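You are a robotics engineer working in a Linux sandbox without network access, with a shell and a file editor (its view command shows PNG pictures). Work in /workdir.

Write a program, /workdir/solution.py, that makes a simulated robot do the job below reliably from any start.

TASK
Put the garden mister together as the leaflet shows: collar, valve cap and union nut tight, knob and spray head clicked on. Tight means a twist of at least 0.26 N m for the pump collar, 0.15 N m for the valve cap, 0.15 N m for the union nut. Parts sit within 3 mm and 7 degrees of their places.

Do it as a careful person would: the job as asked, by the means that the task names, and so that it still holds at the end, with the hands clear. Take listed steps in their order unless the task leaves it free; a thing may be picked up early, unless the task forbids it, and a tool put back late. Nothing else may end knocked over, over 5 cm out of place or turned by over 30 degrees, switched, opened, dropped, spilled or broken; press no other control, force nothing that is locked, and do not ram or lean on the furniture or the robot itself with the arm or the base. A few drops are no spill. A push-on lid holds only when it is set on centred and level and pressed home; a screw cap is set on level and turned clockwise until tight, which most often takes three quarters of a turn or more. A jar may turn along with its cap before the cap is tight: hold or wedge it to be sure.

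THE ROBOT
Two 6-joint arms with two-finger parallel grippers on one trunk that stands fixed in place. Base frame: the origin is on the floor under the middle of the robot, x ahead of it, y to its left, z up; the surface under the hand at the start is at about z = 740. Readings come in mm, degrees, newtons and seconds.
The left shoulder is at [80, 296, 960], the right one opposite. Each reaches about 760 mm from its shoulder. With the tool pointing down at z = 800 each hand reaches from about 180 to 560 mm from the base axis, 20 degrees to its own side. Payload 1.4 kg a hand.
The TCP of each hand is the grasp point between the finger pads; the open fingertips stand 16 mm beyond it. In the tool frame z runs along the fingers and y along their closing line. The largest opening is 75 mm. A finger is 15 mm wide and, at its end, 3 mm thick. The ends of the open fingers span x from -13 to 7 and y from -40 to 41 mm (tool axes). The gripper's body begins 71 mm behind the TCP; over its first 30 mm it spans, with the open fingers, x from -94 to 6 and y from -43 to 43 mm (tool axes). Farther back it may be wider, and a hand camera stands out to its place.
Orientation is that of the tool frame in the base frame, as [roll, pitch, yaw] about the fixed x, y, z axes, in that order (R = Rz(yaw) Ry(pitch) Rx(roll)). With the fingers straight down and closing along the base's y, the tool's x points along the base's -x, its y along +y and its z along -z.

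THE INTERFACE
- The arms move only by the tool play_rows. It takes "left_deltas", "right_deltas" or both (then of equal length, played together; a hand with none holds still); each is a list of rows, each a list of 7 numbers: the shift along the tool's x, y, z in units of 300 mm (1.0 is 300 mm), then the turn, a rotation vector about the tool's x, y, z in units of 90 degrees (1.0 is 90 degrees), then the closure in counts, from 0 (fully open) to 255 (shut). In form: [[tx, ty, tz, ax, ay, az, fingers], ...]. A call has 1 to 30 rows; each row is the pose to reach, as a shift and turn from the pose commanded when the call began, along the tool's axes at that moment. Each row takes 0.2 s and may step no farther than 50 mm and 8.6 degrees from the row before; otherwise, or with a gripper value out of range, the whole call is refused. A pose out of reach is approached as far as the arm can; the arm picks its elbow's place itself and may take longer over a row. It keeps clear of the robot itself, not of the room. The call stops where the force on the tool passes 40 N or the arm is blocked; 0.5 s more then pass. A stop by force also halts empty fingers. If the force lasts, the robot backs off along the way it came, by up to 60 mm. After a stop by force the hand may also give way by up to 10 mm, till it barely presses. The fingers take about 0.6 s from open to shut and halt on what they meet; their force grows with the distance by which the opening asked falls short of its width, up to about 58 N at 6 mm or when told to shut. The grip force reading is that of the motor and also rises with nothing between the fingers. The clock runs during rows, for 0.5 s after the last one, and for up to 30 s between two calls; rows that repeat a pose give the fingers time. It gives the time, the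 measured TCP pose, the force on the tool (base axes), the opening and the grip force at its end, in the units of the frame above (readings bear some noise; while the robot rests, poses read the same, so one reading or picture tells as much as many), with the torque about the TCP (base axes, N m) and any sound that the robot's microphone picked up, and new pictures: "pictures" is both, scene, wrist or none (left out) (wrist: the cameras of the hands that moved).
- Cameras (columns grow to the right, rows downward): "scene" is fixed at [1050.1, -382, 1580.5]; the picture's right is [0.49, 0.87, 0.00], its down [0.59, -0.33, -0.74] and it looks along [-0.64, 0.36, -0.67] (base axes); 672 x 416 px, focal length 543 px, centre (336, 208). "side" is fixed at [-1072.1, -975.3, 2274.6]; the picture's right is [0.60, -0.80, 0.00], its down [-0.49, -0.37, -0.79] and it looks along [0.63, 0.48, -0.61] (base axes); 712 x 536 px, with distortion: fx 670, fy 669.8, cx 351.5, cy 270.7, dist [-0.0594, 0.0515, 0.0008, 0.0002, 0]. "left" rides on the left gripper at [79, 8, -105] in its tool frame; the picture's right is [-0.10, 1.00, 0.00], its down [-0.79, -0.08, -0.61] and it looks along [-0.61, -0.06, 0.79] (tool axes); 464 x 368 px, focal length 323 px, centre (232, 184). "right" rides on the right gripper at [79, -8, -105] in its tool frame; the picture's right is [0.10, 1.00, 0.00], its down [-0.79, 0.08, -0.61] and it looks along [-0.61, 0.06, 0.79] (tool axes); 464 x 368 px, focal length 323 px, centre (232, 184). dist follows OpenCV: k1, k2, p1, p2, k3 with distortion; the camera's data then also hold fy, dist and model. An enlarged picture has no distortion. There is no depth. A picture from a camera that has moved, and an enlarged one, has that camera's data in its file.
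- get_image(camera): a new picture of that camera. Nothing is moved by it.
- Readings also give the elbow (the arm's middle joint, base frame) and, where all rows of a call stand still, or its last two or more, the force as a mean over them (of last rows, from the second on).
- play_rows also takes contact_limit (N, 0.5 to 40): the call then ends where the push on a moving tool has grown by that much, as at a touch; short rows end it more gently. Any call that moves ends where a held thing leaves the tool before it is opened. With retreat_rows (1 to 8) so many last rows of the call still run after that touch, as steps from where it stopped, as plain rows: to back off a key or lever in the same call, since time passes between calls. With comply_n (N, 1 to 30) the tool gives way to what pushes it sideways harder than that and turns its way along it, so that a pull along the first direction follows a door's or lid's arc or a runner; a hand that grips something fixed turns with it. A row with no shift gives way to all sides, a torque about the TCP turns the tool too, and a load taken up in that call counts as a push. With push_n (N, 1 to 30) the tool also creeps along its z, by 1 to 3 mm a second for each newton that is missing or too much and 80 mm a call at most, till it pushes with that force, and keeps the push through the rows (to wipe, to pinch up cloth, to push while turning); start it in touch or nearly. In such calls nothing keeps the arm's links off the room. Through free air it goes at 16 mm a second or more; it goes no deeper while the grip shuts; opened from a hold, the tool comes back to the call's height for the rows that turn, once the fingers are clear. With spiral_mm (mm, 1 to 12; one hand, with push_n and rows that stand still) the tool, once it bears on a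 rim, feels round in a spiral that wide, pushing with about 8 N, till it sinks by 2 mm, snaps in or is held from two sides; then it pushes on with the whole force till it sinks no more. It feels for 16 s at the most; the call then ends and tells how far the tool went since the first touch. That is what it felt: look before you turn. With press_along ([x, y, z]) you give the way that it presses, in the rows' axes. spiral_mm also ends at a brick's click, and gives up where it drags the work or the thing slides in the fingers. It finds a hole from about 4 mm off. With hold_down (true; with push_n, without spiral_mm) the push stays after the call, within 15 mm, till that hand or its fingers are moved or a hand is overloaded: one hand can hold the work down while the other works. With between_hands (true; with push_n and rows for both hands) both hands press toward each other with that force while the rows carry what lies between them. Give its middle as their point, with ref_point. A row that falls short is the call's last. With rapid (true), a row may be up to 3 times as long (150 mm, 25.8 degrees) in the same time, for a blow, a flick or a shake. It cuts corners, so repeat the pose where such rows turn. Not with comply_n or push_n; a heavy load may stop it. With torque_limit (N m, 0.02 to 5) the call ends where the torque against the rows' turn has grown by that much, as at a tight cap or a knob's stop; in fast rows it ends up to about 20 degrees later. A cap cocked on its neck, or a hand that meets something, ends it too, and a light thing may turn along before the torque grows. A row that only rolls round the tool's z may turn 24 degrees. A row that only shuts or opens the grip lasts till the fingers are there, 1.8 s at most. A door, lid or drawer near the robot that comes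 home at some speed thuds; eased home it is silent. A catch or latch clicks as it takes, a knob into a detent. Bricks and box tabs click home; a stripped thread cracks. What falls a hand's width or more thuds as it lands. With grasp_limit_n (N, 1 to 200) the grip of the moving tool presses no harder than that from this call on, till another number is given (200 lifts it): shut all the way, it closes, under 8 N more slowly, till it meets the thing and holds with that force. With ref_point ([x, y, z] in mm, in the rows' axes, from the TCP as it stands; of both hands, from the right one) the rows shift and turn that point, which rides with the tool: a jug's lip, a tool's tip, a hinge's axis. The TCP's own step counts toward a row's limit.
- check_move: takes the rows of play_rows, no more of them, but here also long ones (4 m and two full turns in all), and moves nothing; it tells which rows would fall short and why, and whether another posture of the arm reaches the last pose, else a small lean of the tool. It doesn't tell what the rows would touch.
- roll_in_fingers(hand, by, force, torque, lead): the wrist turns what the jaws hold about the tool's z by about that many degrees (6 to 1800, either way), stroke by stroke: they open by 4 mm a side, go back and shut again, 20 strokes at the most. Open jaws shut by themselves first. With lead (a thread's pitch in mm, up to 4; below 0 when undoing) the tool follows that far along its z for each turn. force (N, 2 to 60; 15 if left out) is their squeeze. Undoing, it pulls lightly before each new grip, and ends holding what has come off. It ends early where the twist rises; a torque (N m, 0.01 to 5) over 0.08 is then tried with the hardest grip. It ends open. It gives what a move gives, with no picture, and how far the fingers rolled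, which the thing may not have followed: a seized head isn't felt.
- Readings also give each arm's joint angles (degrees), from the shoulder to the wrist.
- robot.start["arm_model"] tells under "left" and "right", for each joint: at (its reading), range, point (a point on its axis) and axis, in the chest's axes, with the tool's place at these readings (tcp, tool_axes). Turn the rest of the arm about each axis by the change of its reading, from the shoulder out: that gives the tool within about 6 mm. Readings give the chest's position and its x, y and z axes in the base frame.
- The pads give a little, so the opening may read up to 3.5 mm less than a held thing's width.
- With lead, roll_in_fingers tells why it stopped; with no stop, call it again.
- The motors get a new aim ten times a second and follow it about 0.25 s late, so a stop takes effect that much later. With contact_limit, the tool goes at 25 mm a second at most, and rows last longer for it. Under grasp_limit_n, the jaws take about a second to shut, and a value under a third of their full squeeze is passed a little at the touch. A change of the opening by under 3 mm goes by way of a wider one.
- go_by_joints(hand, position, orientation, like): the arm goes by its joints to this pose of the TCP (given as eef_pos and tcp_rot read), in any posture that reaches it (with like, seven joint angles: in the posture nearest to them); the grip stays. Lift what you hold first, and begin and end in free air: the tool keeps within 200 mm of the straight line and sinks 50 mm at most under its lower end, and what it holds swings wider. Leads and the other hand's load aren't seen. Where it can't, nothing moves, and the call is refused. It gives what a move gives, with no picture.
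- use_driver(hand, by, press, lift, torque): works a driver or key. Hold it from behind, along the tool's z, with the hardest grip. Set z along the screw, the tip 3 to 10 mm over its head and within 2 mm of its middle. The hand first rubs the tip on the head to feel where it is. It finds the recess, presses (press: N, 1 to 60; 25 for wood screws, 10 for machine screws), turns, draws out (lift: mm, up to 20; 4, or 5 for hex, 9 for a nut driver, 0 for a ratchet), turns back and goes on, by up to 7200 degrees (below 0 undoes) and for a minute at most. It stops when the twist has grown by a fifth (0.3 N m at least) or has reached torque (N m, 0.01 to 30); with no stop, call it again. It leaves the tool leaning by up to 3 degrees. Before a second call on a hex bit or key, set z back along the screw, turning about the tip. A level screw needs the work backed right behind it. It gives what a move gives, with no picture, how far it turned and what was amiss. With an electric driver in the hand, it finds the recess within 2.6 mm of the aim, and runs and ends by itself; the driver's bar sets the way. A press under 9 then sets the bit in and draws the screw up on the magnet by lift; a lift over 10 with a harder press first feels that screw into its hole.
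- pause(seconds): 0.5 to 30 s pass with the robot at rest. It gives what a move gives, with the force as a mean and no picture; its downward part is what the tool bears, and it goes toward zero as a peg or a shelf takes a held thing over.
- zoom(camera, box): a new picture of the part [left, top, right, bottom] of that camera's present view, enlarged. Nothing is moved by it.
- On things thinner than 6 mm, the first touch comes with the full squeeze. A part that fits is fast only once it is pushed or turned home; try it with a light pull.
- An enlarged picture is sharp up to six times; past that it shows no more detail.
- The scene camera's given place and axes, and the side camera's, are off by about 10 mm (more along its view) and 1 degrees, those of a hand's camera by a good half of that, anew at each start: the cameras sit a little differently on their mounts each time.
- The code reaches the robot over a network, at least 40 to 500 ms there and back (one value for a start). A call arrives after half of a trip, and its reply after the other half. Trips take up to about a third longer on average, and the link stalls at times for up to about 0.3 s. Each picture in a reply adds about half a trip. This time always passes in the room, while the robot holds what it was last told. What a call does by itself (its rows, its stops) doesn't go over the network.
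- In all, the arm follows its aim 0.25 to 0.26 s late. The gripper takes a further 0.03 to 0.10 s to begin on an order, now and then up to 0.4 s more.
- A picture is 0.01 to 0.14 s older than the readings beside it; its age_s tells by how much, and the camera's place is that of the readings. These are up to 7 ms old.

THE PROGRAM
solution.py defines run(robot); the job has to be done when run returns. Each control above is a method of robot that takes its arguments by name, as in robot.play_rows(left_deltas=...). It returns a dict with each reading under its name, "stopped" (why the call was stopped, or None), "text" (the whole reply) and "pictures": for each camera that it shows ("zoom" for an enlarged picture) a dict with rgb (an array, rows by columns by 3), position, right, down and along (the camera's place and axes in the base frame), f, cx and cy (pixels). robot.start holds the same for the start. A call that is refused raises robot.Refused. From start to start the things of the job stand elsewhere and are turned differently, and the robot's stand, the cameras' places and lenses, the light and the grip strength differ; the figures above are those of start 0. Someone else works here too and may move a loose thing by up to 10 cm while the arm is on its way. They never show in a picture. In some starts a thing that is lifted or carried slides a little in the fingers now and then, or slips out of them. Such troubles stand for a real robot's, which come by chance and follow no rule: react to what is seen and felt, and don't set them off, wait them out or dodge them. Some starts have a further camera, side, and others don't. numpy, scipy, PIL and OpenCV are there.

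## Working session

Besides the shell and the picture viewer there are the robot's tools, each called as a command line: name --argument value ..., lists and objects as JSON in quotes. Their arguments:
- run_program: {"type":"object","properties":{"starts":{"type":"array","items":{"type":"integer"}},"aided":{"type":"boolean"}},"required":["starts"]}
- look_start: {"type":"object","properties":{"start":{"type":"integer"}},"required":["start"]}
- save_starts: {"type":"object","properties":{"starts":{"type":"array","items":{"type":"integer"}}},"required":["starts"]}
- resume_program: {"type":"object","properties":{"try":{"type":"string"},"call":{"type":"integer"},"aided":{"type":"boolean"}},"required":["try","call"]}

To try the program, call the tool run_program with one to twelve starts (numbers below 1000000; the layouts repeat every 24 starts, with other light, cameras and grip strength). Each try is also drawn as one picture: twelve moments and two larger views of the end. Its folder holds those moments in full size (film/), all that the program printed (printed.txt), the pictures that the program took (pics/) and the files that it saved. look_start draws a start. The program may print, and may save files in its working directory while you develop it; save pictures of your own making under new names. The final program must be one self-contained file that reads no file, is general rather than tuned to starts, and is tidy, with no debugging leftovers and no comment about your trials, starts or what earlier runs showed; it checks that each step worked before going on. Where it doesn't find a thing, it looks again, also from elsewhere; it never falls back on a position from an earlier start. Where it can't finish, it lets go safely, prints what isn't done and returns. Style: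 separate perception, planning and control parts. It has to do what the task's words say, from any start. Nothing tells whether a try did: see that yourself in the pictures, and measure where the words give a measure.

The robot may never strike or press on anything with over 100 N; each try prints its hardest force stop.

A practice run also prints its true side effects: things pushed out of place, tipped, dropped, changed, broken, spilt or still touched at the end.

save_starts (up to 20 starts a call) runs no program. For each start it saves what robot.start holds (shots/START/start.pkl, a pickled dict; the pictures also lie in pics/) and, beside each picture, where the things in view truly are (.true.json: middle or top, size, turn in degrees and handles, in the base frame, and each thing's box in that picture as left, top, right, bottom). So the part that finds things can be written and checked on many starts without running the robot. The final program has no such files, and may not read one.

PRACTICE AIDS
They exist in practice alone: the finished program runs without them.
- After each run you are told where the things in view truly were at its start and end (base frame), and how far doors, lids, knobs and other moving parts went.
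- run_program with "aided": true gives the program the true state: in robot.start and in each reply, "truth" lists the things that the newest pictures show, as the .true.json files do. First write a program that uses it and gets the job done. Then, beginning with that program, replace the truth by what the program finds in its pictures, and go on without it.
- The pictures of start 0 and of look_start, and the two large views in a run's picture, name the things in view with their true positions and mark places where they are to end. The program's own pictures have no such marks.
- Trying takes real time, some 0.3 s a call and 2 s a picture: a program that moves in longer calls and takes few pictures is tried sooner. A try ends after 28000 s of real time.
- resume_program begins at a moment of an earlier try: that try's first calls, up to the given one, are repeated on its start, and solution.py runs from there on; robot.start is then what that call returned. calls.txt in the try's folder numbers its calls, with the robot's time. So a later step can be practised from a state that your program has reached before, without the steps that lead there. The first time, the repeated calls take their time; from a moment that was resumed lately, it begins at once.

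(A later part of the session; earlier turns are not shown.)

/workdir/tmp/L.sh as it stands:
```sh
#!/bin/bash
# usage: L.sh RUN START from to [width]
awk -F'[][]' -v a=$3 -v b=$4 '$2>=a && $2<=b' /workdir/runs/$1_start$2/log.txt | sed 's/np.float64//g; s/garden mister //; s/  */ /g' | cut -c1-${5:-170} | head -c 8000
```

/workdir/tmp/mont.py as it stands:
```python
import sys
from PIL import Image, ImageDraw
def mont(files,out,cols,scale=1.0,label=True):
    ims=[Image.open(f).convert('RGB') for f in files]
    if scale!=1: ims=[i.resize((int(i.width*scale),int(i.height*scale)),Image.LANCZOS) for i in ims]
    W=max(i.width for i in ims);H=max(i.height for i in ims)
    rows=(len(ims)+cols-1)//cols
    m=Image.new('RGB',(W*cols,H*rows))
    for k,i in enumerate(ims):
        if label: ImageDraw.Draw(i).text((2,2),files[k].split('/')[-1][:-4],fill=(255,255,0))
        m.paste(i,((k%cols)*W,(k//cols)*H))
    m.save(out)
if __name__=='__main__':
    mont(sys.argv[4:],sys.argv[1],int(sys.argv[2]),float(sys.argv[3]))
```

run_program --starts '[40,41,42,43,44,45,46,47,36,39]'

```text
start 40: the program ran to its end; ended at 1822 s after 1124 calls; force stops 0; side effects: none; picture: runs/044_start40/film.png
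truly, at the start (base frame, mm): garden mister tank middle [462.0, 36.0, 811.0], turned -167.0 degrees; neck seal middle [621.0, 446.0, 744.0], turned 15.0 degrees; pump barrel middle [473.0, 427.0, 794.0], turned 151.0 degrees; pump plunger middle [409.0, 228.0, 808.0], turned -107.0 degrees; guide bush middle [506.0, 198.0, 752.0], turned 81.0 degrees; valve pin middle [292.0, -58.0, 759.0], turned -165.0 degrees; valve spring middle [329.0, -82.0, 750.0], turned 86.0 degrees; dip tube middle [530.0, -207.0, 802.0], turned -86.0 degrees; riser pipe middle [434.0, 181.0, 777.0], turned 147.0 degrees; pump collar middle [344.0, 407.0, 759.0], turned -107.0 degrees; pump knob middle [382.0, 572.0, 755.0], turned -125.0 degrees; valve cap middle [514.0, -99.0, 751.0], turned 169.0 degrees; union nut middle [521.0, -314.0, 757.0], turned -128.0 degrees; spray head middle [577.0, -350.0, 759.0], turned -160.0 degrees; parts tray middle [433.0, 393.0, 746.0], turned -79.0 degrees; parts tray middle [435.0, -284.0, 757.0], turned -86.0 degrees
truly, at the end (base frame, mm): garden mister tank middle [464.0, 39.0, 811.0], turned -177.0 degrees; neck seal middle [438.0, 38.0, 882.0], turned -78.0 degrees; pump barrel middle [438.0, 38.0, 845.0], turned 89.0 degrees; pump plunger middle [438.0, 38.0, 866.0], turned -140.0 degrees; guide bush middle [439.0, 38.0, 899.0], turned 59.0 degrees; valve pin middle [370.0, 35.0, 875.0], turned -158.0 degrees; valve spring middle [370.0, 34.0, 873.0], turned 98.0 degrees; dip tube middle [505.0, 41.0, 824.0], turned -37.0 degrees; riser pipe middle [505.0, 41.0, 914.0], turned 140.0 degrees; pump collar middle [438.0, 38.0, 886.0], turned 0.0 degrees; pump knob middle [438.0, 38.0, 933.0], turned 167.0 degrees; valve cap middle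 [370.0, 35.0, 876.0], turned -26.0 degrees; union nut middle [506.0, 41.0, 878.0], turned 80.0 degrees; spray head middle [504.0, 54.0, 952.0], turned -177.0 degrees; parts tray middle [433.0, 393.0, 746.0], turned -79.0 degrees; parts tray middle [435.0, -284.0, 757.0], turned -86.0 degrees
Trouble: the riser pipe does not sit in its place.
Trouble: the neck seal does not sit in its place.
Trouble: the left arm was stopped on its way.
The mister is put together.

start 41: the program ran to its end; ended at 1948 s after 1395 calls; force stops 0; side effects: none; picture: runs/044_start41/film.png
truly, at the start (base frame, mm): garden mister tank middle [473.0, 33.0, 811.0], turned -5.0 degrees; neck seal middle [362.0, 271.0, 748.0], turned 83.0 degrees; pump barrel middle [327.0, 388.0, 794.0], turned -164.0 degrees; pump plunger middle [711.0, 229.0, 808.0], turned -157.0 degrees; guide bush middle [289.0, 26.0, 752.0], turned -33.0 degrees; valve pin middle [483.0, -336.0, 763.0], turned 72.0 degrees; valve spring middle [534.0, -343.0, 754.0], turned -58.0 degrees; dip tube middle [522.0, -278.0, 802.0], turned -86.0 degrees; riser pipe middle [330.0, -83.0, 777.0], turned 65.0 degrees; pump collar middle [464.0, 204.0, 759.0], turned 21.0 degrees; pump knob middle [253.0, 182.0, 755.0], turned 8.0 degrees; valve cap middle [576.0, -422.0, 755.0], turned -60.0 degrees; union nut middle [570.0, -297.0, 757.0], turned 152.0 degrees; spray head middle [613.0, -109.0, 755.0], turned 30.0 degrees; parts tray middle [435.0, 290.0, 746.0], turned -90.0 degrees; parts tray middle [427.0, -356.0, 757.0], turned -86.0 degrees
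truly, at the end (base frame, mm): garden mister tank middle [462.0, 25.0, 811.0], turned -27.0 degrees; pump barrel middle [485.0, 14.0, 845.0], turned 103.0 degrees; pump plunger middle [485.0, 14.0, 866.0], turned 124.0 degrees; guide bush middle [485.0, 14.0, 899.0], turned -24.0 degrees; valve pin middle [546.0, -17.0, 875.0], turned 110.0 degrees; valve spring middle [546.0, -17.0, 873.0], turned -27.0 degrees; dip tube middle [425.0, 44.0, 824.0], turned -37.0 degrees; riser pipe middle [425.0, 43.0, 914.0], turned 68.0 degrees; pump collar middle [485.0, 13.0, 886.0], turned -164.0 degrees; pump knob middle [485.0, 14.0, 933.0], turned -39.0 degrees; valve cap middle [546.0, -17.0, 876.0], turned 121.0 degrees; union nut middle [425.0, 44.0, 878.0], turned -30.0 degrees; spray head middle [419.0, 32.0, 952.0], turned -26.0 degrees; parts tray middle [427.0, -356.0, 757.0], turned -86.0 degrees; parts tray middle [435.0, 290.0, 746.0], turned -90.0 degrees
Trouble: the watching arm is in the way.
Trouble: the spray head is not where it was.
The mister is put together.

start 42: the program ran to its end; ended at 1565 s after 1388 calls; force stops 1, the hardest at 40 N; side effects: none; picture: runs/044_start42/film.png
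truly, at the start (base frame, mm): garden mister tank middle [420.0, 60.0, 811.0], turned 169.0 degrees; neck seal middle [616.0, 289.0, 748.0], turned -111.0 degrees; pump barrel middle [603.0, 121.0, 790.0], turned -95.0 degrees; pump plunger middle [605.0, -94.0, 808.0], turned 57.0 degrees; guide bush middle [539.0, 309.0, 756.0], turned 130.0 degrees; valve pin middle [486.0, -435.0, 763.0], turned 116.0 degrees; valve spring middle [313.0, -136.0, 750.0], turned -144.0 degrees; dip tube middle [595.0, -286.0, 802.0], turned -93.0 degrees; riser pipe middle [480.0, -85.0, 777.0], turned 173.0 degrees; pump collar middle [364.0, 340.0, 759.0], turned 83.0 degrees; pump knob middle [633.0, 1.0, 755.0], turned 6.0 degrees; valve cap middle [356.0, -105.0, 751.0], turned -160.0 degrees; union nut middle [509.0, -390.0, 757.0], turned 53.0 degrees; spray head middle [358.0, -369.0, 759.0], turned 20.0 degrees; parts tray middle [481.0, 305.0, 746.0], turned -94.0 degrees; parts tray middle [491.0, -350.0, 757.0], turned -93.0 degrees
truly, at the end (base frame, mm): garden mister tank middle [409.0, 51.0, 811.0], turned 166.0 degrees; neck seal middle [616.0, 289.0, 748.0], turned -111.0 degrees; pump barrel middle [603.0, 121.0, 790.0], turned -95.0 degrees; pump plunger middle [652.0, -398.0, 759.0], turned 80.0 degrees; guide bush middle [539.0, 309.0, 756.0], turned 130.0 degrees; valve pin middle [318.0, 73.0, 875.0], turned -179.0 degrees; valve spring middle [318.0, 73.0, 873.0], turned -102.0 degrees; dip tube middle [450.0, 41.0, 825.0], turned -49.0 degrees; riser pipe middle [450.0, 41.0, 914.0], turned 163.0 degrees; pump collar middle [364.0, 340.0, 759.0], turned 83.0 degrees; pump knob middle [633.0, 1.0, 755.0], turned 6.0 degrees; valve cap middle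 [318.0, 73.0, 876.0], turned 10.0 degrees; union nut middle [450.0, 41.0, 883.0], turned 117.0 degrees; spray head middle [358.0, -369.0, 759.0], turned 20.0 degrees; parts tray middle [481.0, 305.0, 746.0], turned -94.0 degrees; parts tray middle [491.0, -350.0, 757.0], turned -93.0 degrees
Trouble: the hand finds no hold on the tank.
Trouble: the union nut does not sit in its place.
Trouble: the right arm was stopped.
Trouble: the union nut and the tank do not show as expected.
Trouble: the union nut and the tank do not show as expected.
Trouble: the union nut and the tank do not show as expected.
Trouble: the union nut is not where it was.
Trouble: the union nut is not where it was.
Trouble: the union nut is nowhere to be seen.
Trouble: there is no way to bring the union nut to the mister.
Trouble: there is no way to bring the union nut to the mister.
Giving up: the union nut could not be fitted.
Not done: union nut, neck seal, pump barrel, pump plunger, guide bush, pump collar, spray head, pump knob.

start 43: the program ran to its end; ended at 2083 s after 1280 calls; force stops 0; side effects: none; picture: runs/044_start43/film.png
truly, at the start (base frame, mm): garden mister tank middle [396.0, 76.0, 811.0], turned 4.0 degrees; neck seal middle [504.0, 417.0, 748.0], turned -79.0 degrees; pump barrel middle [548.0, 256.0, 790.0], turned -166.0 degrees; pump plunger middle [342.0, 210.0, 808.0], turned 118.0 degrees; guide bush middle [555.0, 549.0, 756.0], turned 53.0 degrees; valve pin middle [453.0, -46.0, 759.0], turned 135.0 degrees; valve spring middle [406.0, -207.0, 754.0], turned -100.0 degrees; dip tube middle [549.0, -174.0, 802.0], turned -92.0 degrees; riser pipe middle [289.0, 199.0, 777.0], turned 168.0 degrees; pump collar middle [313.0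, 393.0, 759.0], turned 12.0 degrees; pump knob middle [399.0, 484.0, 759.0], turned -64.0 degrees; valve cap middle [586.0, -299.0, 755.0], turned 23.0 degrees; union nut middle [240.0, -110.0, 753.0], turned -114.0 degrees; spray head middle [602.0, -20.0, 755.0], turned 60.0 degrees; parts tray middle [446.0, -240.0, 757.0], turned -92.0 degrees; parts tray middle [433.0, 472.0, 746.0], turned -90.0 degrees
truly, at the end (base frame, mm): garden mister tank middle [393.0, 73.0, 811.0], turned -8.0 degrees; neck seal middle [419.0, 69.0, 882.0], turned -156.0 degrees; pump barrel middle [418.0, 69.0, 845.0], turned 145.0 degrees; pump plunger middle [418.0, 68.0, 866.0], turned 90.0 degrees; guide bush middle [419.0, 69.0, 899.0], turned -31.0 degrees; valve pin middle [486.0, 59.0, 875.0], turned 29.0 degrees; valve spring middle [486.0, 59.0, 873.0], turned -105.0 degrees; dip tube middle [352.0, 79.0, 824.0], turned -25.0 degrees; riser pipe middle [352.0, 79.0, 914.0], turned -7.0 degrees; pump collar middle [419.0, 69.0, 886.0], turned 168.0 degrees; pump knob middle [418.0, 68.0, 933.0], turned -132.0 degrees; valve cap middle [487.0, 59.0, 876.0], turned -149.0 degrees; union nut middle [352.0, 79.0, 878.0], turned 83.0 degrees; spray head middle [350.0, 67.0, 952.0], turned -8.0 degrees; parts tray middle [433.0, 472.0, 746.0], turned -90.0 degrees; parts tray middle [446.0, -240.0, 757.0], turned -92.0 degrees
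Trouble: the union nut is not where it was.
Trouble: the hand finds no hold on the tank.
The mister is put together.

start 44: the program ran to its end; ended at 1693 s after 1115 calls; force stops 0; side effects: none; picture: runs/044_start44/film.png
truly, at the start (base frame, mm): garden mister tank middle [505.0, -13.0, 811.0], turned -75.0 degrees; neck seal middle [420.0, 392.0, 748.0], turned 88.0 degrees; pump barrel middle [425.0, 269.0, 794.0], turned 1.0 degrees; pump plunger middle [411.0, 472.0, 808.0], turned 147.0 degrees; guide bush middle [506.0, 312.0, 756.0], turned 69.0 degrees; valve pin middle [359.0, -107.0, 759.0], turned -29.0 degrees; valve spring middle [438.0, -302.0, 754.0], turned 66.0 degrees; dip tube middle [595.0, -279.0, 802.0], turned -89.0 degrees; riser pipe middle [460.0, -346.0, 781.0], turned -21.0 degrees; pump collar middle [355.0, 41.0, 755.0], turned 164.0 degrees; pump knob middle [679.0, 248.0, 755.0], turned -22.0 degrees; valve cap middle [549.0, -436.0, 755.0], turned -82.0 degrees; union nut middle [619.0, -430.0, 757.0], turned 147.0 degrees; spray head middle [412.0, -464.0, 759.0], turned -43.0 degrees; parts tray middle [496.0, -350.0, 757.0], turned -89.0 degrees; parts tray middle [485.0, 290.0, 746.0], turned -90.0 degrees
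truly, at the end (base frame, mm): garden mister tank middle [481.0, -11.0, 811.0], turned -84.0 degrees; neck seal middle [485.0, -37.0, 882.0], turned 46.0 degrees; pump barrel middle [485.0, -37.0, 845.0], turned 17.0 degrees; pump plunger middle [485.0, -36.0, 866.0], turned 95.0 degrees; guide bush middle [485.0, -37.0, 899.0], turned 53.0 degrees; valve pin middle [491.0, -105.0, 875.0], turned -38.0 degrees; dip tube middle [477.0, 31.0, 824.0], turned -96.0 degrees; riser pipe middle [476.0, 31.0, 914.0], turned 12.0 degrees; pump collar middle [484.0, -37.0, 886.0], turned -41.0 degrees; pump knob middle [485.0, -36.0, 933.0], turned -62.0 degrees; valve cap middle [491.0, -105.0, 876.0], turned 103.0 degrees; union nut middle [477.0, 31.0, 878.0], turned 0.0 degrees; spray head middle [464.0, 29.0, 952.0], turned -84.0 degrees; parts tray middle [496.0, -350.0, 757.0], turned -89.0 degrees; parts tray middle [485.0, 290.0, 746.0], turned -90.0 degrees
The mister is put together.

start 45: the program ran to its end; ended at 1948 s after 1268 calls; force stops 0; side effects: none; picture: runs/044_start45/film.png
truly, at the start (base frame, mm): garden mister tank middle [521.0, -2.0, 811.0], turned -91.0 degrees; neck seal middle [379.0, 204.0, 748.0], turned -31.0 degrees; pump barrel middle [565.0, 297.0, 794.0], turned -14.0 degrees; pump plunger middle [395.0, -14.0, 808.0], turned 68.0 degrees; guide bush middle [416.0, 106.0, 752.0], turned 95.0 degrees; valve pin middle [662.0, -144.0, 759.0], turned 153.0 degrees; valve spring middle [496.0, -157.0, 750.0], turned -140.0 degrees; dip tube middle [567.0, -307.0, 802.0], turned -92.0 degrees; riser pipe middle [348.0, -57.0, 777.0], turned 174.0 degrees; pump collar middle [480.0, 221.0, 759.0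], turned 128.0 degrees; pump knob middle [422.0, 303.0, 759.0], turned -52.0 degrees; valve cap middle [368.0, -110.0, 751.0], turned -126.0 degrees; union nut middle [730.0, -259.0, 753.0], turned -52.0 degrees; spray head middle [593.0, -357.0, 759.0], turned 127.0 degrees; parts tray middle [481.0, 295.0, 746.0], turned -88.0 degrees; parts tray middle [465.0, -374.0, 757.0], turned -92.0 degrees
truly, at the end (base frame, mm): garden mister tank middle [510.0, -2.0, 811.0], turned -90.0 degrees; neck seal middle [510.0, -28.0, 882.0], turned -2.0 degrees; pump barrel middle [510.0, -28.0, 845.0], turned -30.0 degrees; pump plunger middle [509.0, -28.0, 866.0], turned 53.0 degrees; guide bush middle [509.0, -28.0, 899.0], turned 73.0 degrees; valve pin middle [509.0, -97.0, 875.0], turned 158.0 degrees; valve spring middle [509.0, -97.0, 873.0], turned -140.0 degrees; dip tube middle [511.0, 40.0, 824.0], turned -59.0 degrees; riser pipe middle [511.0, 39.0, 914.0], turned 157.0 degrees; pump collar middle [510.0, -28.0, 886.0], turned -43.0 degrees; pump knob middle [509.0, -28.0, 933.0], turned -48.0 degrees; valve cap middle [510.0, -96.0, 876.0], turned 84.0 degrees; union nut middle [511.0, 40.0, 878.0], turned 156.0 degrees; spray head middle [499.0, 40.0, 953.0], turned -91.0 degrees; parts tray middle [465.0, -374.0, 757.0], turned -92.0 degrees; parts tray middle [481.0, 295.0, 746.0], turned -88.0 degrees
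Trouble: the tank does not show where it was.
Trouble: the tank does not show where it was.
Trouble: the tank does not show where it was.
Trouble: the right arm was stopped on its way.
The mister is put together.

start 46: the program ran to its end; ended at 3684 s after 2255 calls; force stops 0; side effects: none; picture: runs/044_start46/film.png
truly, at the start (base frame, mm): garden mister tank middle [414.0, -89.0, 811.0], turned -9.0 degrees; neck seal middle [336.0, 52.0, 744.0], turned -21.0 degrees; pump barrel middle [750.0, 158.0, 790.0], turned -84.0 degrees; pump plunger middle [524.0, 355.0, 811.0], turned -56.0 degrees; guide bush middle [637.0, 181.0, 752.0], turned -176.0 degrees; valve pin middle [305.0, -319.0, 763.0], turned 21.0 degrees; valve spring middle [545.0, -570.0, 750.0], turned 87.0 degrees; dip tube middle [535.0, -320.0, 802.0], turned -90.0 degrees; riser pipe middle [412.0, -587.0, 777.0], turned -111.0 degrees; pump collar middle [301.0, 244.0, 759.0], turned 94.0 degrees; pump knob middle [350.0, 363.0, 759.0], turned 135.0 degrees; valve cap middle [498.0, -246.0, 751.0], turned 32.0 degrees; union nut middle [303.0, -500.0, 757.0], turned 9.0 degrees; spray head middle [595.0, -337.0, 759.0], turned -165.0 degrees; parts tray middle [416.0, 257.0, 746.0], turned -90.0 degrees; parts tray middle [435.0, -390.0, 757.0], turned -90.0 degrees
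truly, at the end (base frame, mm): garden mister tank middle [384.0, -82.0, 811.0], turned -24.0 degrees; pump barrel middle [407.0, -92.0, 845.0], turned -174.0 degrees; pump plunger middle [407.0, -92.0, 866.0], turned -143.0 degrees; guide bush middle [407.0, -92.0, 899.0], turned 142.0 degrees; valve pin middle [471.0, -121.0, 875.0], turned 115.0 degrees; valve spring middle [470.0, -120.0, 873.0], turned 161.0 degrees; dip tube middle [346.0, -64.0, 824.0], turned -66.0 degrees; riser pipe middle [347.0, -65.0, 914.0], turned -42.0 degrees; pump collar middle [408.0, -93.0, 886.0], turned -156.0 degrees; pump knob middle [350.0, 363.0, 759.0], turned 135.0 degrees; valve cap middle [470.0, -121.0, 876.0], turned 119.0 degrees; union nut middle [346.0, -65.0, 878.0], turned -54.0 degrees; spray head middle [440.0, -105.0, 935.0], turned 8.0 degrees; parts tray middle [416.0, 257.0, 746.0], turned -90.0 degrees
Trouble: the right arm was stopped on its way.
Trouble: the right arm was stopped.
Trouble: the spray head is nowhere to be seen.
Trouble: the spray head is nowhere to be seen.
Trouble: the spray head is nowhere to be seen.
Trouble: the spray head is nowhere to be seen.
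Trouble: the spray head is nowhere to be seen.
Trouble: the spray head is nowhere to be seen.
Trouble: the spray head is nowhere to be seen.
Trouble: the spray head is nowhere to be seen.
Trouble: the spray head is nowhere to be seen.
Giving up: the spray head could not be fitted.
Not done: spray head, pump knob.

start 47: the program ran to its end; ended at 1685 s after 1059 calls; force stops 0; side effects: none; picture: runs/044_start47/film.png
truly, at the start (base frame, mm): garden mister tank middle [490.0, 68.0, 811.0], turned -159.0 degrees; neck seal middle [393.0, 295.0, 748.0], turned 104.0 degrees; pump barrel middle [582.0, 388.0, 794.0], turned -66.0 degrees; pump plunger middle [550.0, 291.0, 811.0], turned -81.0 degrees; guide bush middle [483.0, 382.0, 756.0], turned -47.0 degrees; valve pin middle [708.0, -236.0, 759.0], turned 100.0 degrees; valve spring middle [414.0, -483.0, 750.0], turned 21.0 degrees; dip tube middle [585.0, -220.0, 802.0], turned -90.0 degrees; riser pipe middle [423.0, -246.0, 781.0], turned -142.0 degrees; pump collar middle [394.0, 380.0, 759.0], turned -14.0 degrees; pump knob middle [679.0, 466.0, 755.0], turned -123.0 degrees; valve cap middle [625.0, -308.0, 755.0], turned 105.0 degrees; union nut middle [435.0, -71.0, 753.0], turned -120.0 degrees; spray head middle [524.0, -152.0, 755.0], turned -62.0 degrees; parts tray middle [485.0, -290.0, 757.0], turned -90.0 degrees; parts tray middle [473.0, 317.0, 746.0], turned -90.0 degrees
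truly, at the end (base frame, mm): garden mister tank middle [486.0, 75.0, 811.0], turned -177.0 degrees; neck seal middle [460.0, 73.0, 882.0], turned 63.0 degrees; pump barrel middle [459.0, 72.0, 845.0], turned -122.0 degrees; pump plunger middle [459.0, 73.0, 866.0], turned -133.0 degrees; guide bush middle [460.0, 73.0, 899.0], turned -118.0 degrees; valve pin middle [392.0, 69.0, 875.0], turned 79.0 degrees; valve spring middle [392.0, 69.0, 873.0], turned 67.0 degrees; dip tube middle [528.0, 77.0, 824.0], turned -40.0 degrees; riser pipe middle [528.0, 77.0, 914.0], turned -132.0 degrees; pump collar middle [460.0, 73.0, 886.0], turned 100.0 degrees; pump knob middle [459.0, 73.0, 933.0], turned -169.0 degrees; valve cap middle [392.0, 69.0, 876.0], turned -69.0 degrees; union nut middle [528.0, 77.0, 878.0], turned -24.0 degrees; spray head middle [527.0, 89.0, 952.0], turned -176.0 degrees; parts tray middle [473.0, 317.0, 746.0], turned -90.0 degrees; parts tray middle [485.0, -290.0, 757.0], turned -90.0 degrees
The mister is put together.

start 36: the program ran to its end; ended at 2503 s after 1479 calls; force stops 0; side effects: none; picture: runs/044_start36/film.png
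truly, at the start (base frame, mm): garden mister tank middle [595.0, -7.0, 811.0], turned -61.0 degrees; neck seal middle [507.0, 401.0, 748.0], turned 43.0 degrees; pump barrel middle [824.0, 226.0, 790.0], turned -65.0 degrees; pump plunger middle [394.0, 29.0, 808.0], turned 16.0 degrees; guide bush middle [431.0, -103.0, 752.0], turned 11.0 degrees; valve pin middle [392.0, -392.0, 763.0], turned -89.0 degrees; valve spring middle [662.0, -359.0, 754.0], turned -147.0 degrees; dip tube middle [622.0, -249.0, 802.0], turned -87.0 degrees; riser pipe middle [637.0, -288.0, 781.0], turned 139.0 degrees; pump collar middle [417.0, 249.0, 759.0], turned 111.0 degrees; pump knob middle [403.0, 97.0, 755.0], turned -67.0 degrees; valve cap middle [510.0, -420.0, 755.0], turned 15.0 degrees; union nut middle [522.0, -231.0, 757.0], turned -107.0 degrees; spray head middle [496.0, -523.0, 755.0], turned 16.0 degrees; parts tray middle [526.0, -323.0, 757.0], turned -87.0 degrees
truly, at the end (base frame, mm): garden mister tank middle [564.0, -19.0, 811.0], turned -66.0 degrees; neck seal middle [575.0, -44.0, 882.0], turned -6.0 degrees; pump barrel middle [575.0, -44.0, 845.0], turned -1.0 degrees; pump plunger middle [575.0, -43.0, 866.0], turned -8.0 degrees; guide bush middle [575.0, -44.0, 899.0], turned 4.0 degrees; valve pin middle [602.0, -105.0, 875.0], turned -107.0 degrees; valve spring middle [602.0, -105.0, 873.0], turned -132.0 degrees; dip tube middle [547.0, 19.0, 824.0], turned -78.0 degrees; riser pipe middle [547.0, 19.0, 914.0], turned 168.0 degrees; pump collar middle [575.0, -43.0, 886.0], turned -101.0 degrees; pump knob middle [575.0, -43.0, 933.0], turned -93.0 degrees; valve cap middle [602.0, -106.0, 876.0], turned -120.0 degrees; union nut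 middle [548.0, 19.0, 878.0], turned 118.0 degrees; spray head middle [536.0, 14.0, 952.0], turned -67.0 degrees; parts tray middle [526.0, -323.0, 757.0], turned -87.0 degrees; parts tray middle [527.0, 326.0, 746.0], turned -88.0 degrees
Trouble: the left arm was stopped on its way.
Trouble: the neck seal does not sit in its place.
Trouble: the pump barrel does not go in.
The mister is put together.

start 39: the program ran to its end; ended at 1936 s after 1213 calls; force stops 0; side effects: none; picture: runs/044_start39/film.png
truly, at the start (base frame, mm): garden mister tank middle [485.0, 2.0, 811.0], turned 139.0 degrees; neck seal middle [282.0, -110.0, 744.0], turned -105.0 degrees; pump barrel middle [448.0, 308.0, 794.0], turned 124.0 degrees; pump plunger middle [504.0, 416.0, 811.0], turned 4.0 degrees; guide bush middle [270.0, 40.0, 752.0], turned 51.0 degrees; valve pin middle [436.0, -430.0, 763.0], turned -91.0 degrees; valve spring middle [421.0, -232.0, 754.0], turned -124.0 degrees; dip tube middle [535.0, -270.0, 802.0], turned -90.0 degrees; riser pipe middle [527.0, -186.0, 777.0], turned 34.0 degrees; pump collar middle [338.0, 303.0, 759.0], turned 90.0 degrees; pump knob middle [338.0, 407.0, 759.0], turned -136.0 degrees; valve cap middle [446.0, -498.0, 751.0], turned -147.0 degrees; union nut middle [356.0, -531.0, 753.0], turned -156.0 degrees; spray head middle [249.0, -287.0, 749.0], turned -129.0 degrees; parts tray middle [435.0, -340.0, 757.0], turned -90.0 degrees; parts tray middle [426.0, 308.0, 746.0], turned -94.0 degrees
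truly, at the end (base frame, mm): garden mister tank middle [485.0, 3.0, 811.0], turned 123.0 degrees; neck seal middle [470.0, 25.0, 882.0], turned -137.0 degrees; pump barrel middle [470.0, 25.0, 845.0], turned 63.0 degrees; pump plunger middle [470.0, 25.0, 866.0], turned -60.0 degrees; guide bush middle [470.0, 25.0, 899.0], turned 79.0 degrees; valve pin middle [433.0, 82.0, 875.0], turned -33.0 degrees; valve spring middle [433.0, 82.0, 873.0], turned -133.0 degrees; dip tube middle [507.0, -33.0, 824.0], turned -95.0 degrees; riser pipe middle [507.0, -32.0, 914.0], turned 32.0 degrees; pump collar middle [471.0, 25.0, 886.0], turned -104.0 degrees; pump knob middle [470.0, 25.0, 933.0], turned 147.0 degrees; valve cap middle [434.0, 82.0, 876.0], turned 133.0 degrees; union nut middle [507.0, -32.0, 878.0], turned 49.0 degrees; spray head middle [518.0, -26.0, 952.0], turned 123.0 degrees; parts tray middle [438.0, -342.0, 757.0], turned -90.0 degrees; parts tray middle [426.0, 308.0, 746.0], turned -94.0 degrees
The mister is put together.
```

```bash
cd /workdir; grep -E "=====|TROUBLE|SEARCH|PUTDOWN|MOVED|!!|SEAT|HOLD" runs/044_start42/log.txt | grep -v "changed by as much" | cut -c1-200 | sed -n '/===== union/,$p' | head -50
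```

```text
[391] ===== union nut ('right', 40, 0, -1.4, True) at [ 516.  -385.1  756.4] tilt 0 true () 1s
[446] SEAT union nut 0.79/0.8 [-0.7 -1.2  4.2] true () () 
[457]   !! None ["left hand out of reach, approached as far as the arm can: row 4 (row 4: the arm would meet the robot's body; short by 14.0 mm and 3.0 degrees)"]
[457] TROUBLE the hand finds no hold on the tank ()
[463] SEAT union nut None None true () () 
[467] SEAT union nut 0.78/0.1 None true () () 
[471] SEAT union nut none None true () () 
[552] SEARCH ['union nut'] missing [] 81 calls 107s true ()
[552] TROUBLE the union nut does not sit in its place ()
[552] ===== union nut ('right', 50, 0, -4.1, True) at [ 594.7 -102.2  752.4] tilt 0 true () 2s
[618]   !! stopped in row 5 (right hand): the force on the tool passed its limit at 40 N (the readings are from after the stop); the commanded pose is now the measured one ['stops so far: 1, the harde
[618] TROUBLE the right arm was stopped ()
[635] TROUBLE the union nut and the tank do not show as expected ()
[651] TROUBLE the union nut and the tank do not show as expected ()
[661] TROUBLE the union nut and the tank do not show as expected ()
[666] PUTDOWN right [ 580. -380.  744.] tilt 0
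[678] TROUBLE the union nut is not where it was ()
[909] SEARCH ['union nut'] missing [] 231 calls 289s true ()
[909] ===== union nut ('left', 111, 11, -1.3, 'RAKE') at [726.7 598.5 755.7] tilt 92 true () 2s
[913] TROUBLE the union nut is not where it was ()
[1166] SEARCH ['union nut'] missing ['union nut'] 252 calls 332s true ()
[1166] TROUBLE the union nut is nowhere to be seen ()
[1386] SEARCH ['union nut'] missing [] 220 calls 280s true ()
[1386] ===== union nut None at [791.6 598.9 755.5] tilt 90 true () 2s
[1386] TROUBLE there is no way to bring the union nut to the mister ()
[1386] ===== union nut None at [791.6 598.9 755.5] tilt 90 true () 2s
[1386] TROUBLE there is no way to bring the union nut to the mister ()
[1386] TROUBLE the union nut could not be fitted ()
```

```bash
cd /workdir && grep -E "=====|TROUBLE|SEARCH|PUTDOWN|MOVED|!!|SEAT|HOLD" runs/044_start46/log.txt | grep -v "changed by as much" | cut -c1-200 | sed -n '/===== pump collar/,$p' | head -30; cat src/n_screw.py; sed -n 70,164p src/h_grasp.py
```

```text
[722] ===== pump collar ('right', 45, 0, -2.0, True) at [286.8 245.1 758.7] tilt 0 true () 3s
[756] SEAT pump collar 0.77/0.8 [0.1 1.1 7.5] true () () 
[766] HOLD left P-0.6 w 0.0 [ 0.2  0.  16.3] () ()
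[1035] SEAT pump collar 0.76/0.8 [ 0.1 -0.7  0.4] true () () 
[1035] ===== spray head ('right', 25, 0, -1.1, True) at [ 584.1 -350.7  758.7] tilt 0 true () 1s
[1051]   !! stopped in row 14 (right hand): the held thing left the tool; the commanded pose is now the measured one ['heard: thud']
[1051] TROUBLE the right arm was stopped on its way ()
[1063] SEARCH ['spray head'] missing [] 6 calls 7s true ()
[1063] ===== spray head ('right', 30, 0, -1.4, True) at [ 553.2 -236.5  755. ] tilt 0 true () 2s
[1097]   !! stopped in row 2 (right hand): the held thing left the tool; the commanded pose is now the measured one []
[1097] TROUBLE the right arm was stopped ()
[1112] SEAT spray head 0.09/0.9 None true () () 
[1116] SEAT spray head 0.18/1.0 None true () () 
[1120] SEAT spray head 0.06/1.0 None true () () 
[1243] SEARCH ['spray head'] missing ['spray head'] 123 calls 188s true ()
[1243] TROUBLE the spray head is nowhere to be seen ()
[1243] SEAT spray head None None true () () 
[1247] SEAT spray head 0.16/1.0 None true () () 
[1251] SEAT spray head 0.06/1.0 None true () () 
[1374] SEARCH ['spray head'] missing ['spray head'] 123 calls 237s true ()
[1374] TROUBLE the spray head is nowhere to be seen ()
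[1374] SEAT spray head None None true () () 
[1378] SEAT spray head 0.07/1.0 None true () () 
[1382] SEAT spray head 0.07/1.0 None true () () 
[1497] SEARCH ['spray head'] missing ['spray head'] 115 calls 126s true ()
[1497] TROUBLE the spray head is nowhere to be seen ()
[1497] SEAT spray head None None true () () 
[1501] SEAT spray head 0.18/1.0 None true () () 
[1505] SEAT spray head 0.06/1.0 None true () () 
[1616] SEARCH ['spray head'] missing ['spray head'] 111 calls 127s true ()


# ======================================================================================
# Control: screwing
# ======================================================================================

SCREWING_SQUEEZE = 45.0
THREAD_DOUBT = 95 * DEG  # a part may begin to resist that long before it should be tight


class Thread:
    """How far a part has been screwed down, and the twists it took beyond what the joints' friction reads as."""

    def __init__(self, step, above_seat):
        self.step, self.to_go = step, above_seat / step.pitch
        self.idle, self.twists, self.wary = [0.05], [0.0], 0

    def note(self, angle, reading, stopped):
        self.to_go -= angle
        self.twists.append(reading - np.percentile(self.idle, 70))
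        self.wary = 4 if stopped else self.wary - 1
        if self.to_go > THREAD_DOUBT and self.twists[-1] < 0.15:
            self.idle.append(reading)

    @property
    def resistance(self):
        return self.twists[-1] if self.twists[-1] > 0.08 else 0.0

    @property
    def tight(self):
        """With half as much again as is needed, or with a little more for a long while."""
        needed, twists = self.step.twist, self.twists
        return (twists[-1] > 1.5 * needed + 0.04 and (twists[-2] > 0.08 or twists[-1] > 1.5 * needed + 0.2)
                or min(twists[-10:]) > needed + 0.04)

    @property
    def next_turn(self):
        if self.resistance:
            return 2.5 * DEG
        return 10 * DEG if self.wary > 0 else np.clip(self.to_go - THREAD_DOUBT, 10 * DEG, 65 * DEG)


class Screwer(Skill):
    """One hand holds the tank; the other turns a part down its thread, stroke by stroke."""

    def locate_tank(self, hand):
        tank = self.observer.follow_tank(hand)
        if tank is None:
            raise Trouble("the tank does not show where it was")
        return tank

    def take_hold(self, holding):
        link, hand = self.link, holding.hand
        if holding.grips:
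            link.reach(hand, self.scene.tank @ holding.tool, step=7)
            link.grip(hand, 0, grasp_limit_n=SCREWING_SQUEEZE)
        else:
            tool = self.locate_tank(hand) @ holding.tool
            link.reach(hand, shifted(tool, 6 * UP), step=10)
            free = link.force(hand)[2]
            for depth in range(1, 12, 2):
                if not link.slide(hand, shifted(tool, -depth * UP), step=2) or link.force(hand)[2] > free + 2.5:
                    break
        self.keep_hold(holding)

    def keep_hold(self, holding):
        """Checks the hold on the tank. Pinning fingers press anew if a stop has ended their push."""
        link, hand = self.link, holding.hand
        if holding.grips:
            if not self.mover.grips(hand, HANDLE_WIDTH):
                raise Trouble("the fingers do not hold the handle")
        elif link.force(hand)[2] < 0.5 * PINNING_FORCE:
            link.relax(hand)
            if not link.press(hand, PINNING_FORCE):
                raise Trouble("the hand finds no hold on the tank")

    def give_up_hold(self, stroke, back_to):
        """Pinning fingers may have slid under a rim, so they go outwards first."""
        link, holding, hand = self.link, stroke.holding, stroke.holding.hand
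        self.mover.let_go(hand, holding.opening)
        way = self.scene.arms[hand].joints(blend(link.aim(hand), back_to, [0.3, 0.6, 1]))
        if self.mover.room(hand, [TANK]).clearance(solids_of(hand, holding.opening), way).min() < 4:
            self.mover.park(stroke.hand)
        if not holding.grips:
            link.slide(hand, shifted(link.aim(hand), 5 * np.sign(holding.tool[1, 3]) * self.scene.tank[:3, 1] + 3 * UP))
        link.slide(hand, back_to, step=10)

    def turn(self, thread, stroke):
        """Turns the gripped part clockwise through a stroke. Returns how far it turned.

        Once the part resists, the two hands push sideways against each other to keep the tank from turning along.
        """
        link, hand, helper, start = self.link, stroke.hand, stroke.holding.hand, self.link.tool(stroke.hand)
        centre = apply(start, PINCH)
        lever = (apply(link.tool(helper), PINCH) - centre) * [1, 1, 0]
        done, brace = 0.0, np.zeros(3)
        while (left := stroke.first_yaw - stroke.last_yaw - done) > 2 * DEG and not thread.tight:
            self.keep_hold(stroke.holding)
            angle = min(thread.next_turn, left)
            more = 900 * thread.resistance * np.cross(UP, lever) / (lever @ lever) - brace
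            push = link.pushes[hand] if thread.resistance else link.push_for(hand, SCREWING_FORCE)
            pushes = {hand: push - more, helper: link.pushes[helper] + more}
            whole = link.circle(hand, centre, -angle, thread.step.pitch * angle, pushes,
                                torque_limit=0.25 if angle > 11 * DEG else 2.0)
            before, done = done, -wrap(bearing(link.tool(hand)[:3, 1]) - bearing(start[:3, 1]))
            thread.note(done - before, link.twist(hand, centre), bool(link.reply["stopped"]))
            brace = (brace + more) * whole
            if not whole and not link.reply["stopped"]:
                break
        if brace.any():
            link.play({hand: np.linspace(link.aims[hand], link.joints(hand), 4), helper: np.tile(link.aims[helper], (4, 1))},
                      {hand: np.zeros(3), helper: link.pushes[helper] - brace})
        return done

    def run_down(self, step, stroke):
        """Grips, turns and lets go till the part is tight."""
        link, scene, kind, hand = self.link, self.scene, step.kind, stroke.hand
        thread, opening = Thread(step, scene.fitted[kind][2, 3] - step.seat), min(step.width + 12, FULL_OPENING)

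        def tool_at(tank):
            return grasp_poses(apply(tank, scene.fitted[kind][:3, 3]), step.low, stroke.first_yaw, stroke.tilt)

        tank = scene.tank
        link.set_opening(hand, opening)
        self.mover.travel(hand, scene.arms[hand].joints(backed(tool_at(tank))))
        try:
            while not thread.tight:
                if thread.to_go < -2 * np.pi:
                    raise Trouble(f"the {kind.name} does not get tight")
                tool = tool_at(self.locate_tank(hand))
                if distance(tank, scene.tank)[1] > 25 * DEG:
                    raise Trouble(f"the tank turns along with the {kind.name}")
                link.reach(hand, tool, step=12)
                link.grip(hand, 0, grasp_limit_n=SCREWING_SQUEEZE)
                if not self.mover.grips(hand, step.width):
                    raise Trouble(f"the fingers did not close on the {kind.name}")
                angle = self.turn(thread, stroke)
                scene.fitted[kind] = step.place(0 if thread.tight else max(thread.to_go * step.pitch, 0))
                if angle < 5 * DEG and not thread.resistance:
                    raise Trouble(f"the arm does not get round the {kind.name}")
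                if not thread.tight:
                    self.mover.let_go(hand, opening)
                    link.circle(hand, apply(link.aim(hand), PINCH), angle)
        finally:
            self.mover.let_go(hand, opening)
            self.mover.withdraw(hand)

    def screw(self, step):
        """Returns the hand that did the turning, which still faces the part."""
        stroke = plan_stroke(self.scene, step)
        if not stroke:
            raise Trouble(f"no hand can turn the {step.kind.name}")
        helper, off_tank = stroke.holding.hand, stroke.holding.way(self.scene.tank)[-1]
        self.mover.park(stroke.hand)
        self.link.set_opening(helper, stroke.holding.opening)
        self.mover.travel(helper, self.scene.arms[helper].joints(off_tank))
        self.mover.on_tank = helper
        try:
            self.take_hold(stroke.holding)
            self.run_down(step, stroke)
        finally:
            self.mover.on_tank = None
            self.give_up_hold(stroke, off_tank)
        return stroke.hand

@dataclass
class Stroke:
    """A sweep of one hand, clockwise from one yaw to another, while the other hand holds the tank."""

    hand: str
    tilt: float
    first_yaw: float
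    last_yaw: float
    holding: Holding
    score: float


def can_press(arm, tools, force):
    aims = bent(arm.hand, arm.joints(tools), -force * UP)
    return (np.minimum(aims - JOINT_LOW, JOINT_HIGH - aims).min(-1) > 3 * DEG) & (arm.slack(tools) > 4 * DEG)


def holding_choices(step):
    """Yields groups of tool poses in the tank's axes, whether they grip, and how surely they hold.

    Fingers on the top hold well on that side of a port which turns towards them; elsewhere they have only friction.
    """
    for middle in (-80, -55, -30, 0, 30, 55, 80):
        R = hand_rotation((middle + np.arange(-10, 11, 5)[:, None]) * DEG, np.arange(35, 81, 5) * DEG).reshape(-1, 3, 3)
        yield pose(HANDLE_BAR - 7 * R[:, :, 2], R), True, -(middle / 80) ** 2
    for port, across in product({VALVE, OUTLET} - {step.port}, (-27, 27)):
        spot = np.array([1.06 * port, across, TANK_TOP])
        tools = np.concatenate([grasp_poses(spot, 0, YAWS[::2], tilt) for tilt in TILTS[2:]])
        yield tools, False, -0.6 if across * port < 0 else -1.0 if step.port else -6.0


def plan_holdings(scene, step, hand):
    """From each group of choices, the holding that leaves most room for the other arm."""
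    arm, room, port = scene.arms[hand], Room(scene), apply(scene.tank, step.place()[:3, 3])
    others_way = np.linspace(port + 60 * UP, (port + arm_base(other(hand))) / 2 + 220 * UP, 6)
    for choices, grips, score in holding_choices(step):
        tools = scene.tank @ choices
        points = np.concatenate([apply(tools, solids_of(hand, 0).corners[32:]), skeleton(hand, arm.joints(tools))[:, 1:]], 1)
        roominess = -np.log(np.mean(np.linalg.norm(points[:, :, None] - others_way, axis=-1) ** -6.0, (1, 2))) / 6
        scores = roominess + 0.2 * np.arcsin(-tools[:, 2, 2])
        scores[~can_press(arm, tools, 0 if grips else PINNING_FORCE)] = -np.inf
        for i in np.argsort(-scores)[:np.isfinite(scores).sum()]:
            holding = Holding(hand, choices[i], grips, score)
            if np.isfinite(ease(room, solids_of(hand, holding.opening), holding.way(scene.tank)[None], 4)):
                yield holding
                break


def plan_stroke(scene, step):
    """The best sweep with which to screw a part down, or None."""
    options = []
    for hand in HANDS:
        arm, solids = scene.arms[hand], solids_of(hand, min(step.width + 12, FULL_OPENING))
        for holding in plan_holdings(scene, step, other(hand)):
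            helper = scene.arms[holding.hand]
            helper_cloud = arm_cloud(helper, helper.joints(scene.tank @ holding.tool), holding.grips * HANDLE_WIDTH)
            room = Room(scene, [step.kind], helper_cloud, 4)
            for tilt in TILTS:
                at_best = holding.score - tilt / (40 * DEG)
                if options and max(stroke.score for stroke in options) > at_best:
                    break
                tools = grasp_poses(apply(scene.tank, step.place()[:3, 3]), step.low, YAWS, tilt)
                scores = ease(room, solids, np.stack([tools, backed(tools, 20), backed(tools)], 1), 3)
                scores[~can_press(arm, tools, SCREWING_FORCE)] = -np.inf
                for i in np.flatnonzero(np.isfinite(scores)):
                    for j in range(max(i - 24, 0), i - 3):
                        score = at_best + 0.5 * scores[j:i + 1].min() - 120 * DEG / (YAWS[i] - YAWS[j]) + 1
                        options += [Stroke(hand, tilt, YAWS[i], YAWS[j], holding, score)] * bool(np.isfinite(score))
    return max(options, key=lambda stroke: stroke.score, default=None)


def plan_viewpoint(room, hand, spot, features, screens, other_eye=None):
    """Joint angles from which a hand's camera sees the features near a spot well, and across the other camera's view."""
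    arm = room.arms[hand]
    yaw, tilt, right, down, reach = (a.ravel() for a in np.meshgrid(
        YAWS[::2], np.arange(0, 60, 12) * DEG, (-0.45, 0, 0.45), (-0.38, -0.22), (210, 260, 320, 400)))
    R = hand_rotation(yaw, tilt)
    rays = np.einsum("nij,nj->ni", R @ arm.mount[:3, :3], unit(np.stack([right, down, np.ones_like(right)], -1)))
    eyes = spot - reach[:, None] * rays
    tools = pose(eyes - R @ arm.mount[:3, 3], R)
    information = (np.eye(3) - rays[:, None] * rays[..., None]) / (reach[:, None, None] + 200) ** 2 + 1e-7 * np.eye(3)
    if other_eye is not None:
        information += (np.eye(3) - np.outer(*[unit(spot - other_eye)] * 2)) / 350 ** 2
    scores = -np.log(np.trace(invert(information), axis1=1, axis2=2)) / 2 - 1.5 * (np.arcsin(-rays[:, 2]) - 33 * DEG) ** 2
    scores[arm.slack(tools) < 6 * DEG] = -np.inf
    solids, best = solids_of(hand, 3), (-np.inf, None)
    for i in np.argsort(-scores):
        if scores[i] <= best[0]:
            break
        hidden = [np.mean([body.blocks(eyes[i], points) for body in screens], 0).astype(bool).mean() for points in features]
        score = scores[i] + 1.2 * np.log(1.02 - np.array(hidden)).mean() - 0.03
        if score > best[0] and room.clearance(solids, arm.joints(tools[i]))[0] > 15:
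            best = score, arm.joints(tools[i])
    return best[1]
```

```bash
cd /workdir && tmp/L.sh 044 42 440 556 170 | grep -v "inspect .* union nut\|hint union" | head -40; grep -E "hint union" runs/044_start42/log.txt | grep -v None | cut -c1-150 | head; sed -n '450,466p' runs/044_start42/calls.txt | tr '\n' ';'; cd runs/044_start42/ov; ls | awk -F_ '$1>=444 && $1<=472' | tr '\n' ' '; rm -f /workdir/tmp/v.png; python3 /workdir/tmp/mont.py /workdir/tmp/v.png 4 0.7 $(ls | awk -F_ '$1>=445 && $1<=472' | head -12)
```

```text
[441] feel sink 130 short 2.0 doubt 0.29 F [0.6 0.2 1.1] M [0.0, 0.02, -0.01] w 28.0 g 24.5
[445] inspect right tank [395.8 73.1 740. ] 0.58/0.7 [-0.8 -4.5 4.8]
[446] SEAT union nut 0.79/0.8 [-0.7 -1.2 4.2] true () () 
[449] inspect left tank [395.4 67.5 740. ] 0.68/1.0 [-0.7 1.8 2.2]
[457] !! None ["left hand out of reach, approached as far as the arm can: row 4 (row 4: the arm would meet the robot's body; short by 14.0 mm and 3.0 degrees)"]
[457] press left 15.0 False [-0.3 -0.3 14.5] [321.4 118.3 865.3]
[457] TROUBLE the hand finds no hold on the tank ()
[463] inspect left tank [394.2 70.3 740. ] 0.64/0.9 [-1. -0.4 1.1]
[463] inspect right tank [393.3 71. 740. ] None REJECT
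[463] inspect right tank [393.3 71. 740. ] None REJECT
[463] inspect right tank [393.3 71. 740. ] None REJECT
[463] SEAT union nut None None true () () 
[465] inspect left tank [393.3 71. 740. ] 0.78/0.1 REJECT
[466] inspect left tank [393.3 71. 740. ] 0.78/0.1 REJECT
[467] inspect left tank [393.3 71. 740. ] 0.78/0.1 REJECT
[467] SEAT union nut 0.78/0.1 None true () () 
[469] inspect right tank [393.3 71. 740. ] None REJECT
[470] inspect right tank [393.3 71. 740. ] 0.74/0.1 REJECT
[471] inspect right tank [393.3 71. 740. ] none REJECT
[471] SEAT union nut none None true () () 
[552] SEARCH ['union nut'] missing [] 81 calls 107s true ()
[552] TROUBLE the union nut does not sit in its place ()
[552] ===== union nut ('right', 50, 0, -4.1, True) at [ 594.7 -102.2 752.4] tilt 0 true () 2s
[30]   hint union nut 0.73 [ 518.5 -387.4  754.5] tilt 0 -> (np.float64(0.71), array([ 516.1, -388.1,  758.4]), 1)
[551]   hint union nut 0.47 [ 587.7 -106.5  754.5] tilt 0 -> (np.float64(0.49), array([597.9, -99.8, 747.9]), 0)
[909]   hint union nut 0.47 [723.1 597.8 756.5] tilt 90 -> (np.float64(0.71), array([726.7, 598.5, 755.7]), 92)
[1386]   hint union nut 0.47 [796.2 599.2 756.5] tilt 90 -> (np.float64(0.69), array([791.6, 598.9, 755.5]), 90)
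450 685.8 s play_rows;451 686.8 s play_rows;452 688.4 s play_rows;453 689.4 s play_rows;454 690.4 s play_rows;455 691.3 s play_rows;456 692.3 s play_rows;457 693.7 s play_rows;458 694.7 s play_rows;459 695.7 s play_rows;460 697.7 s play_rows;461 698.9 s play_rows;462 702.1 s play_rows;463 702.2 s zoom;464 705.0 s play_rows;465 705.1 s zoom;466 705.5 s zoom;0445_9.jpg 0446_0.jpg 0449_1.jpg 0463_2.jpg 0465_3.jpg 0466_4.jpg 0467_5.jpg 0467_6.jpg 0470_7.jpg 0471_8.jpg 0471_9.jpg 
```

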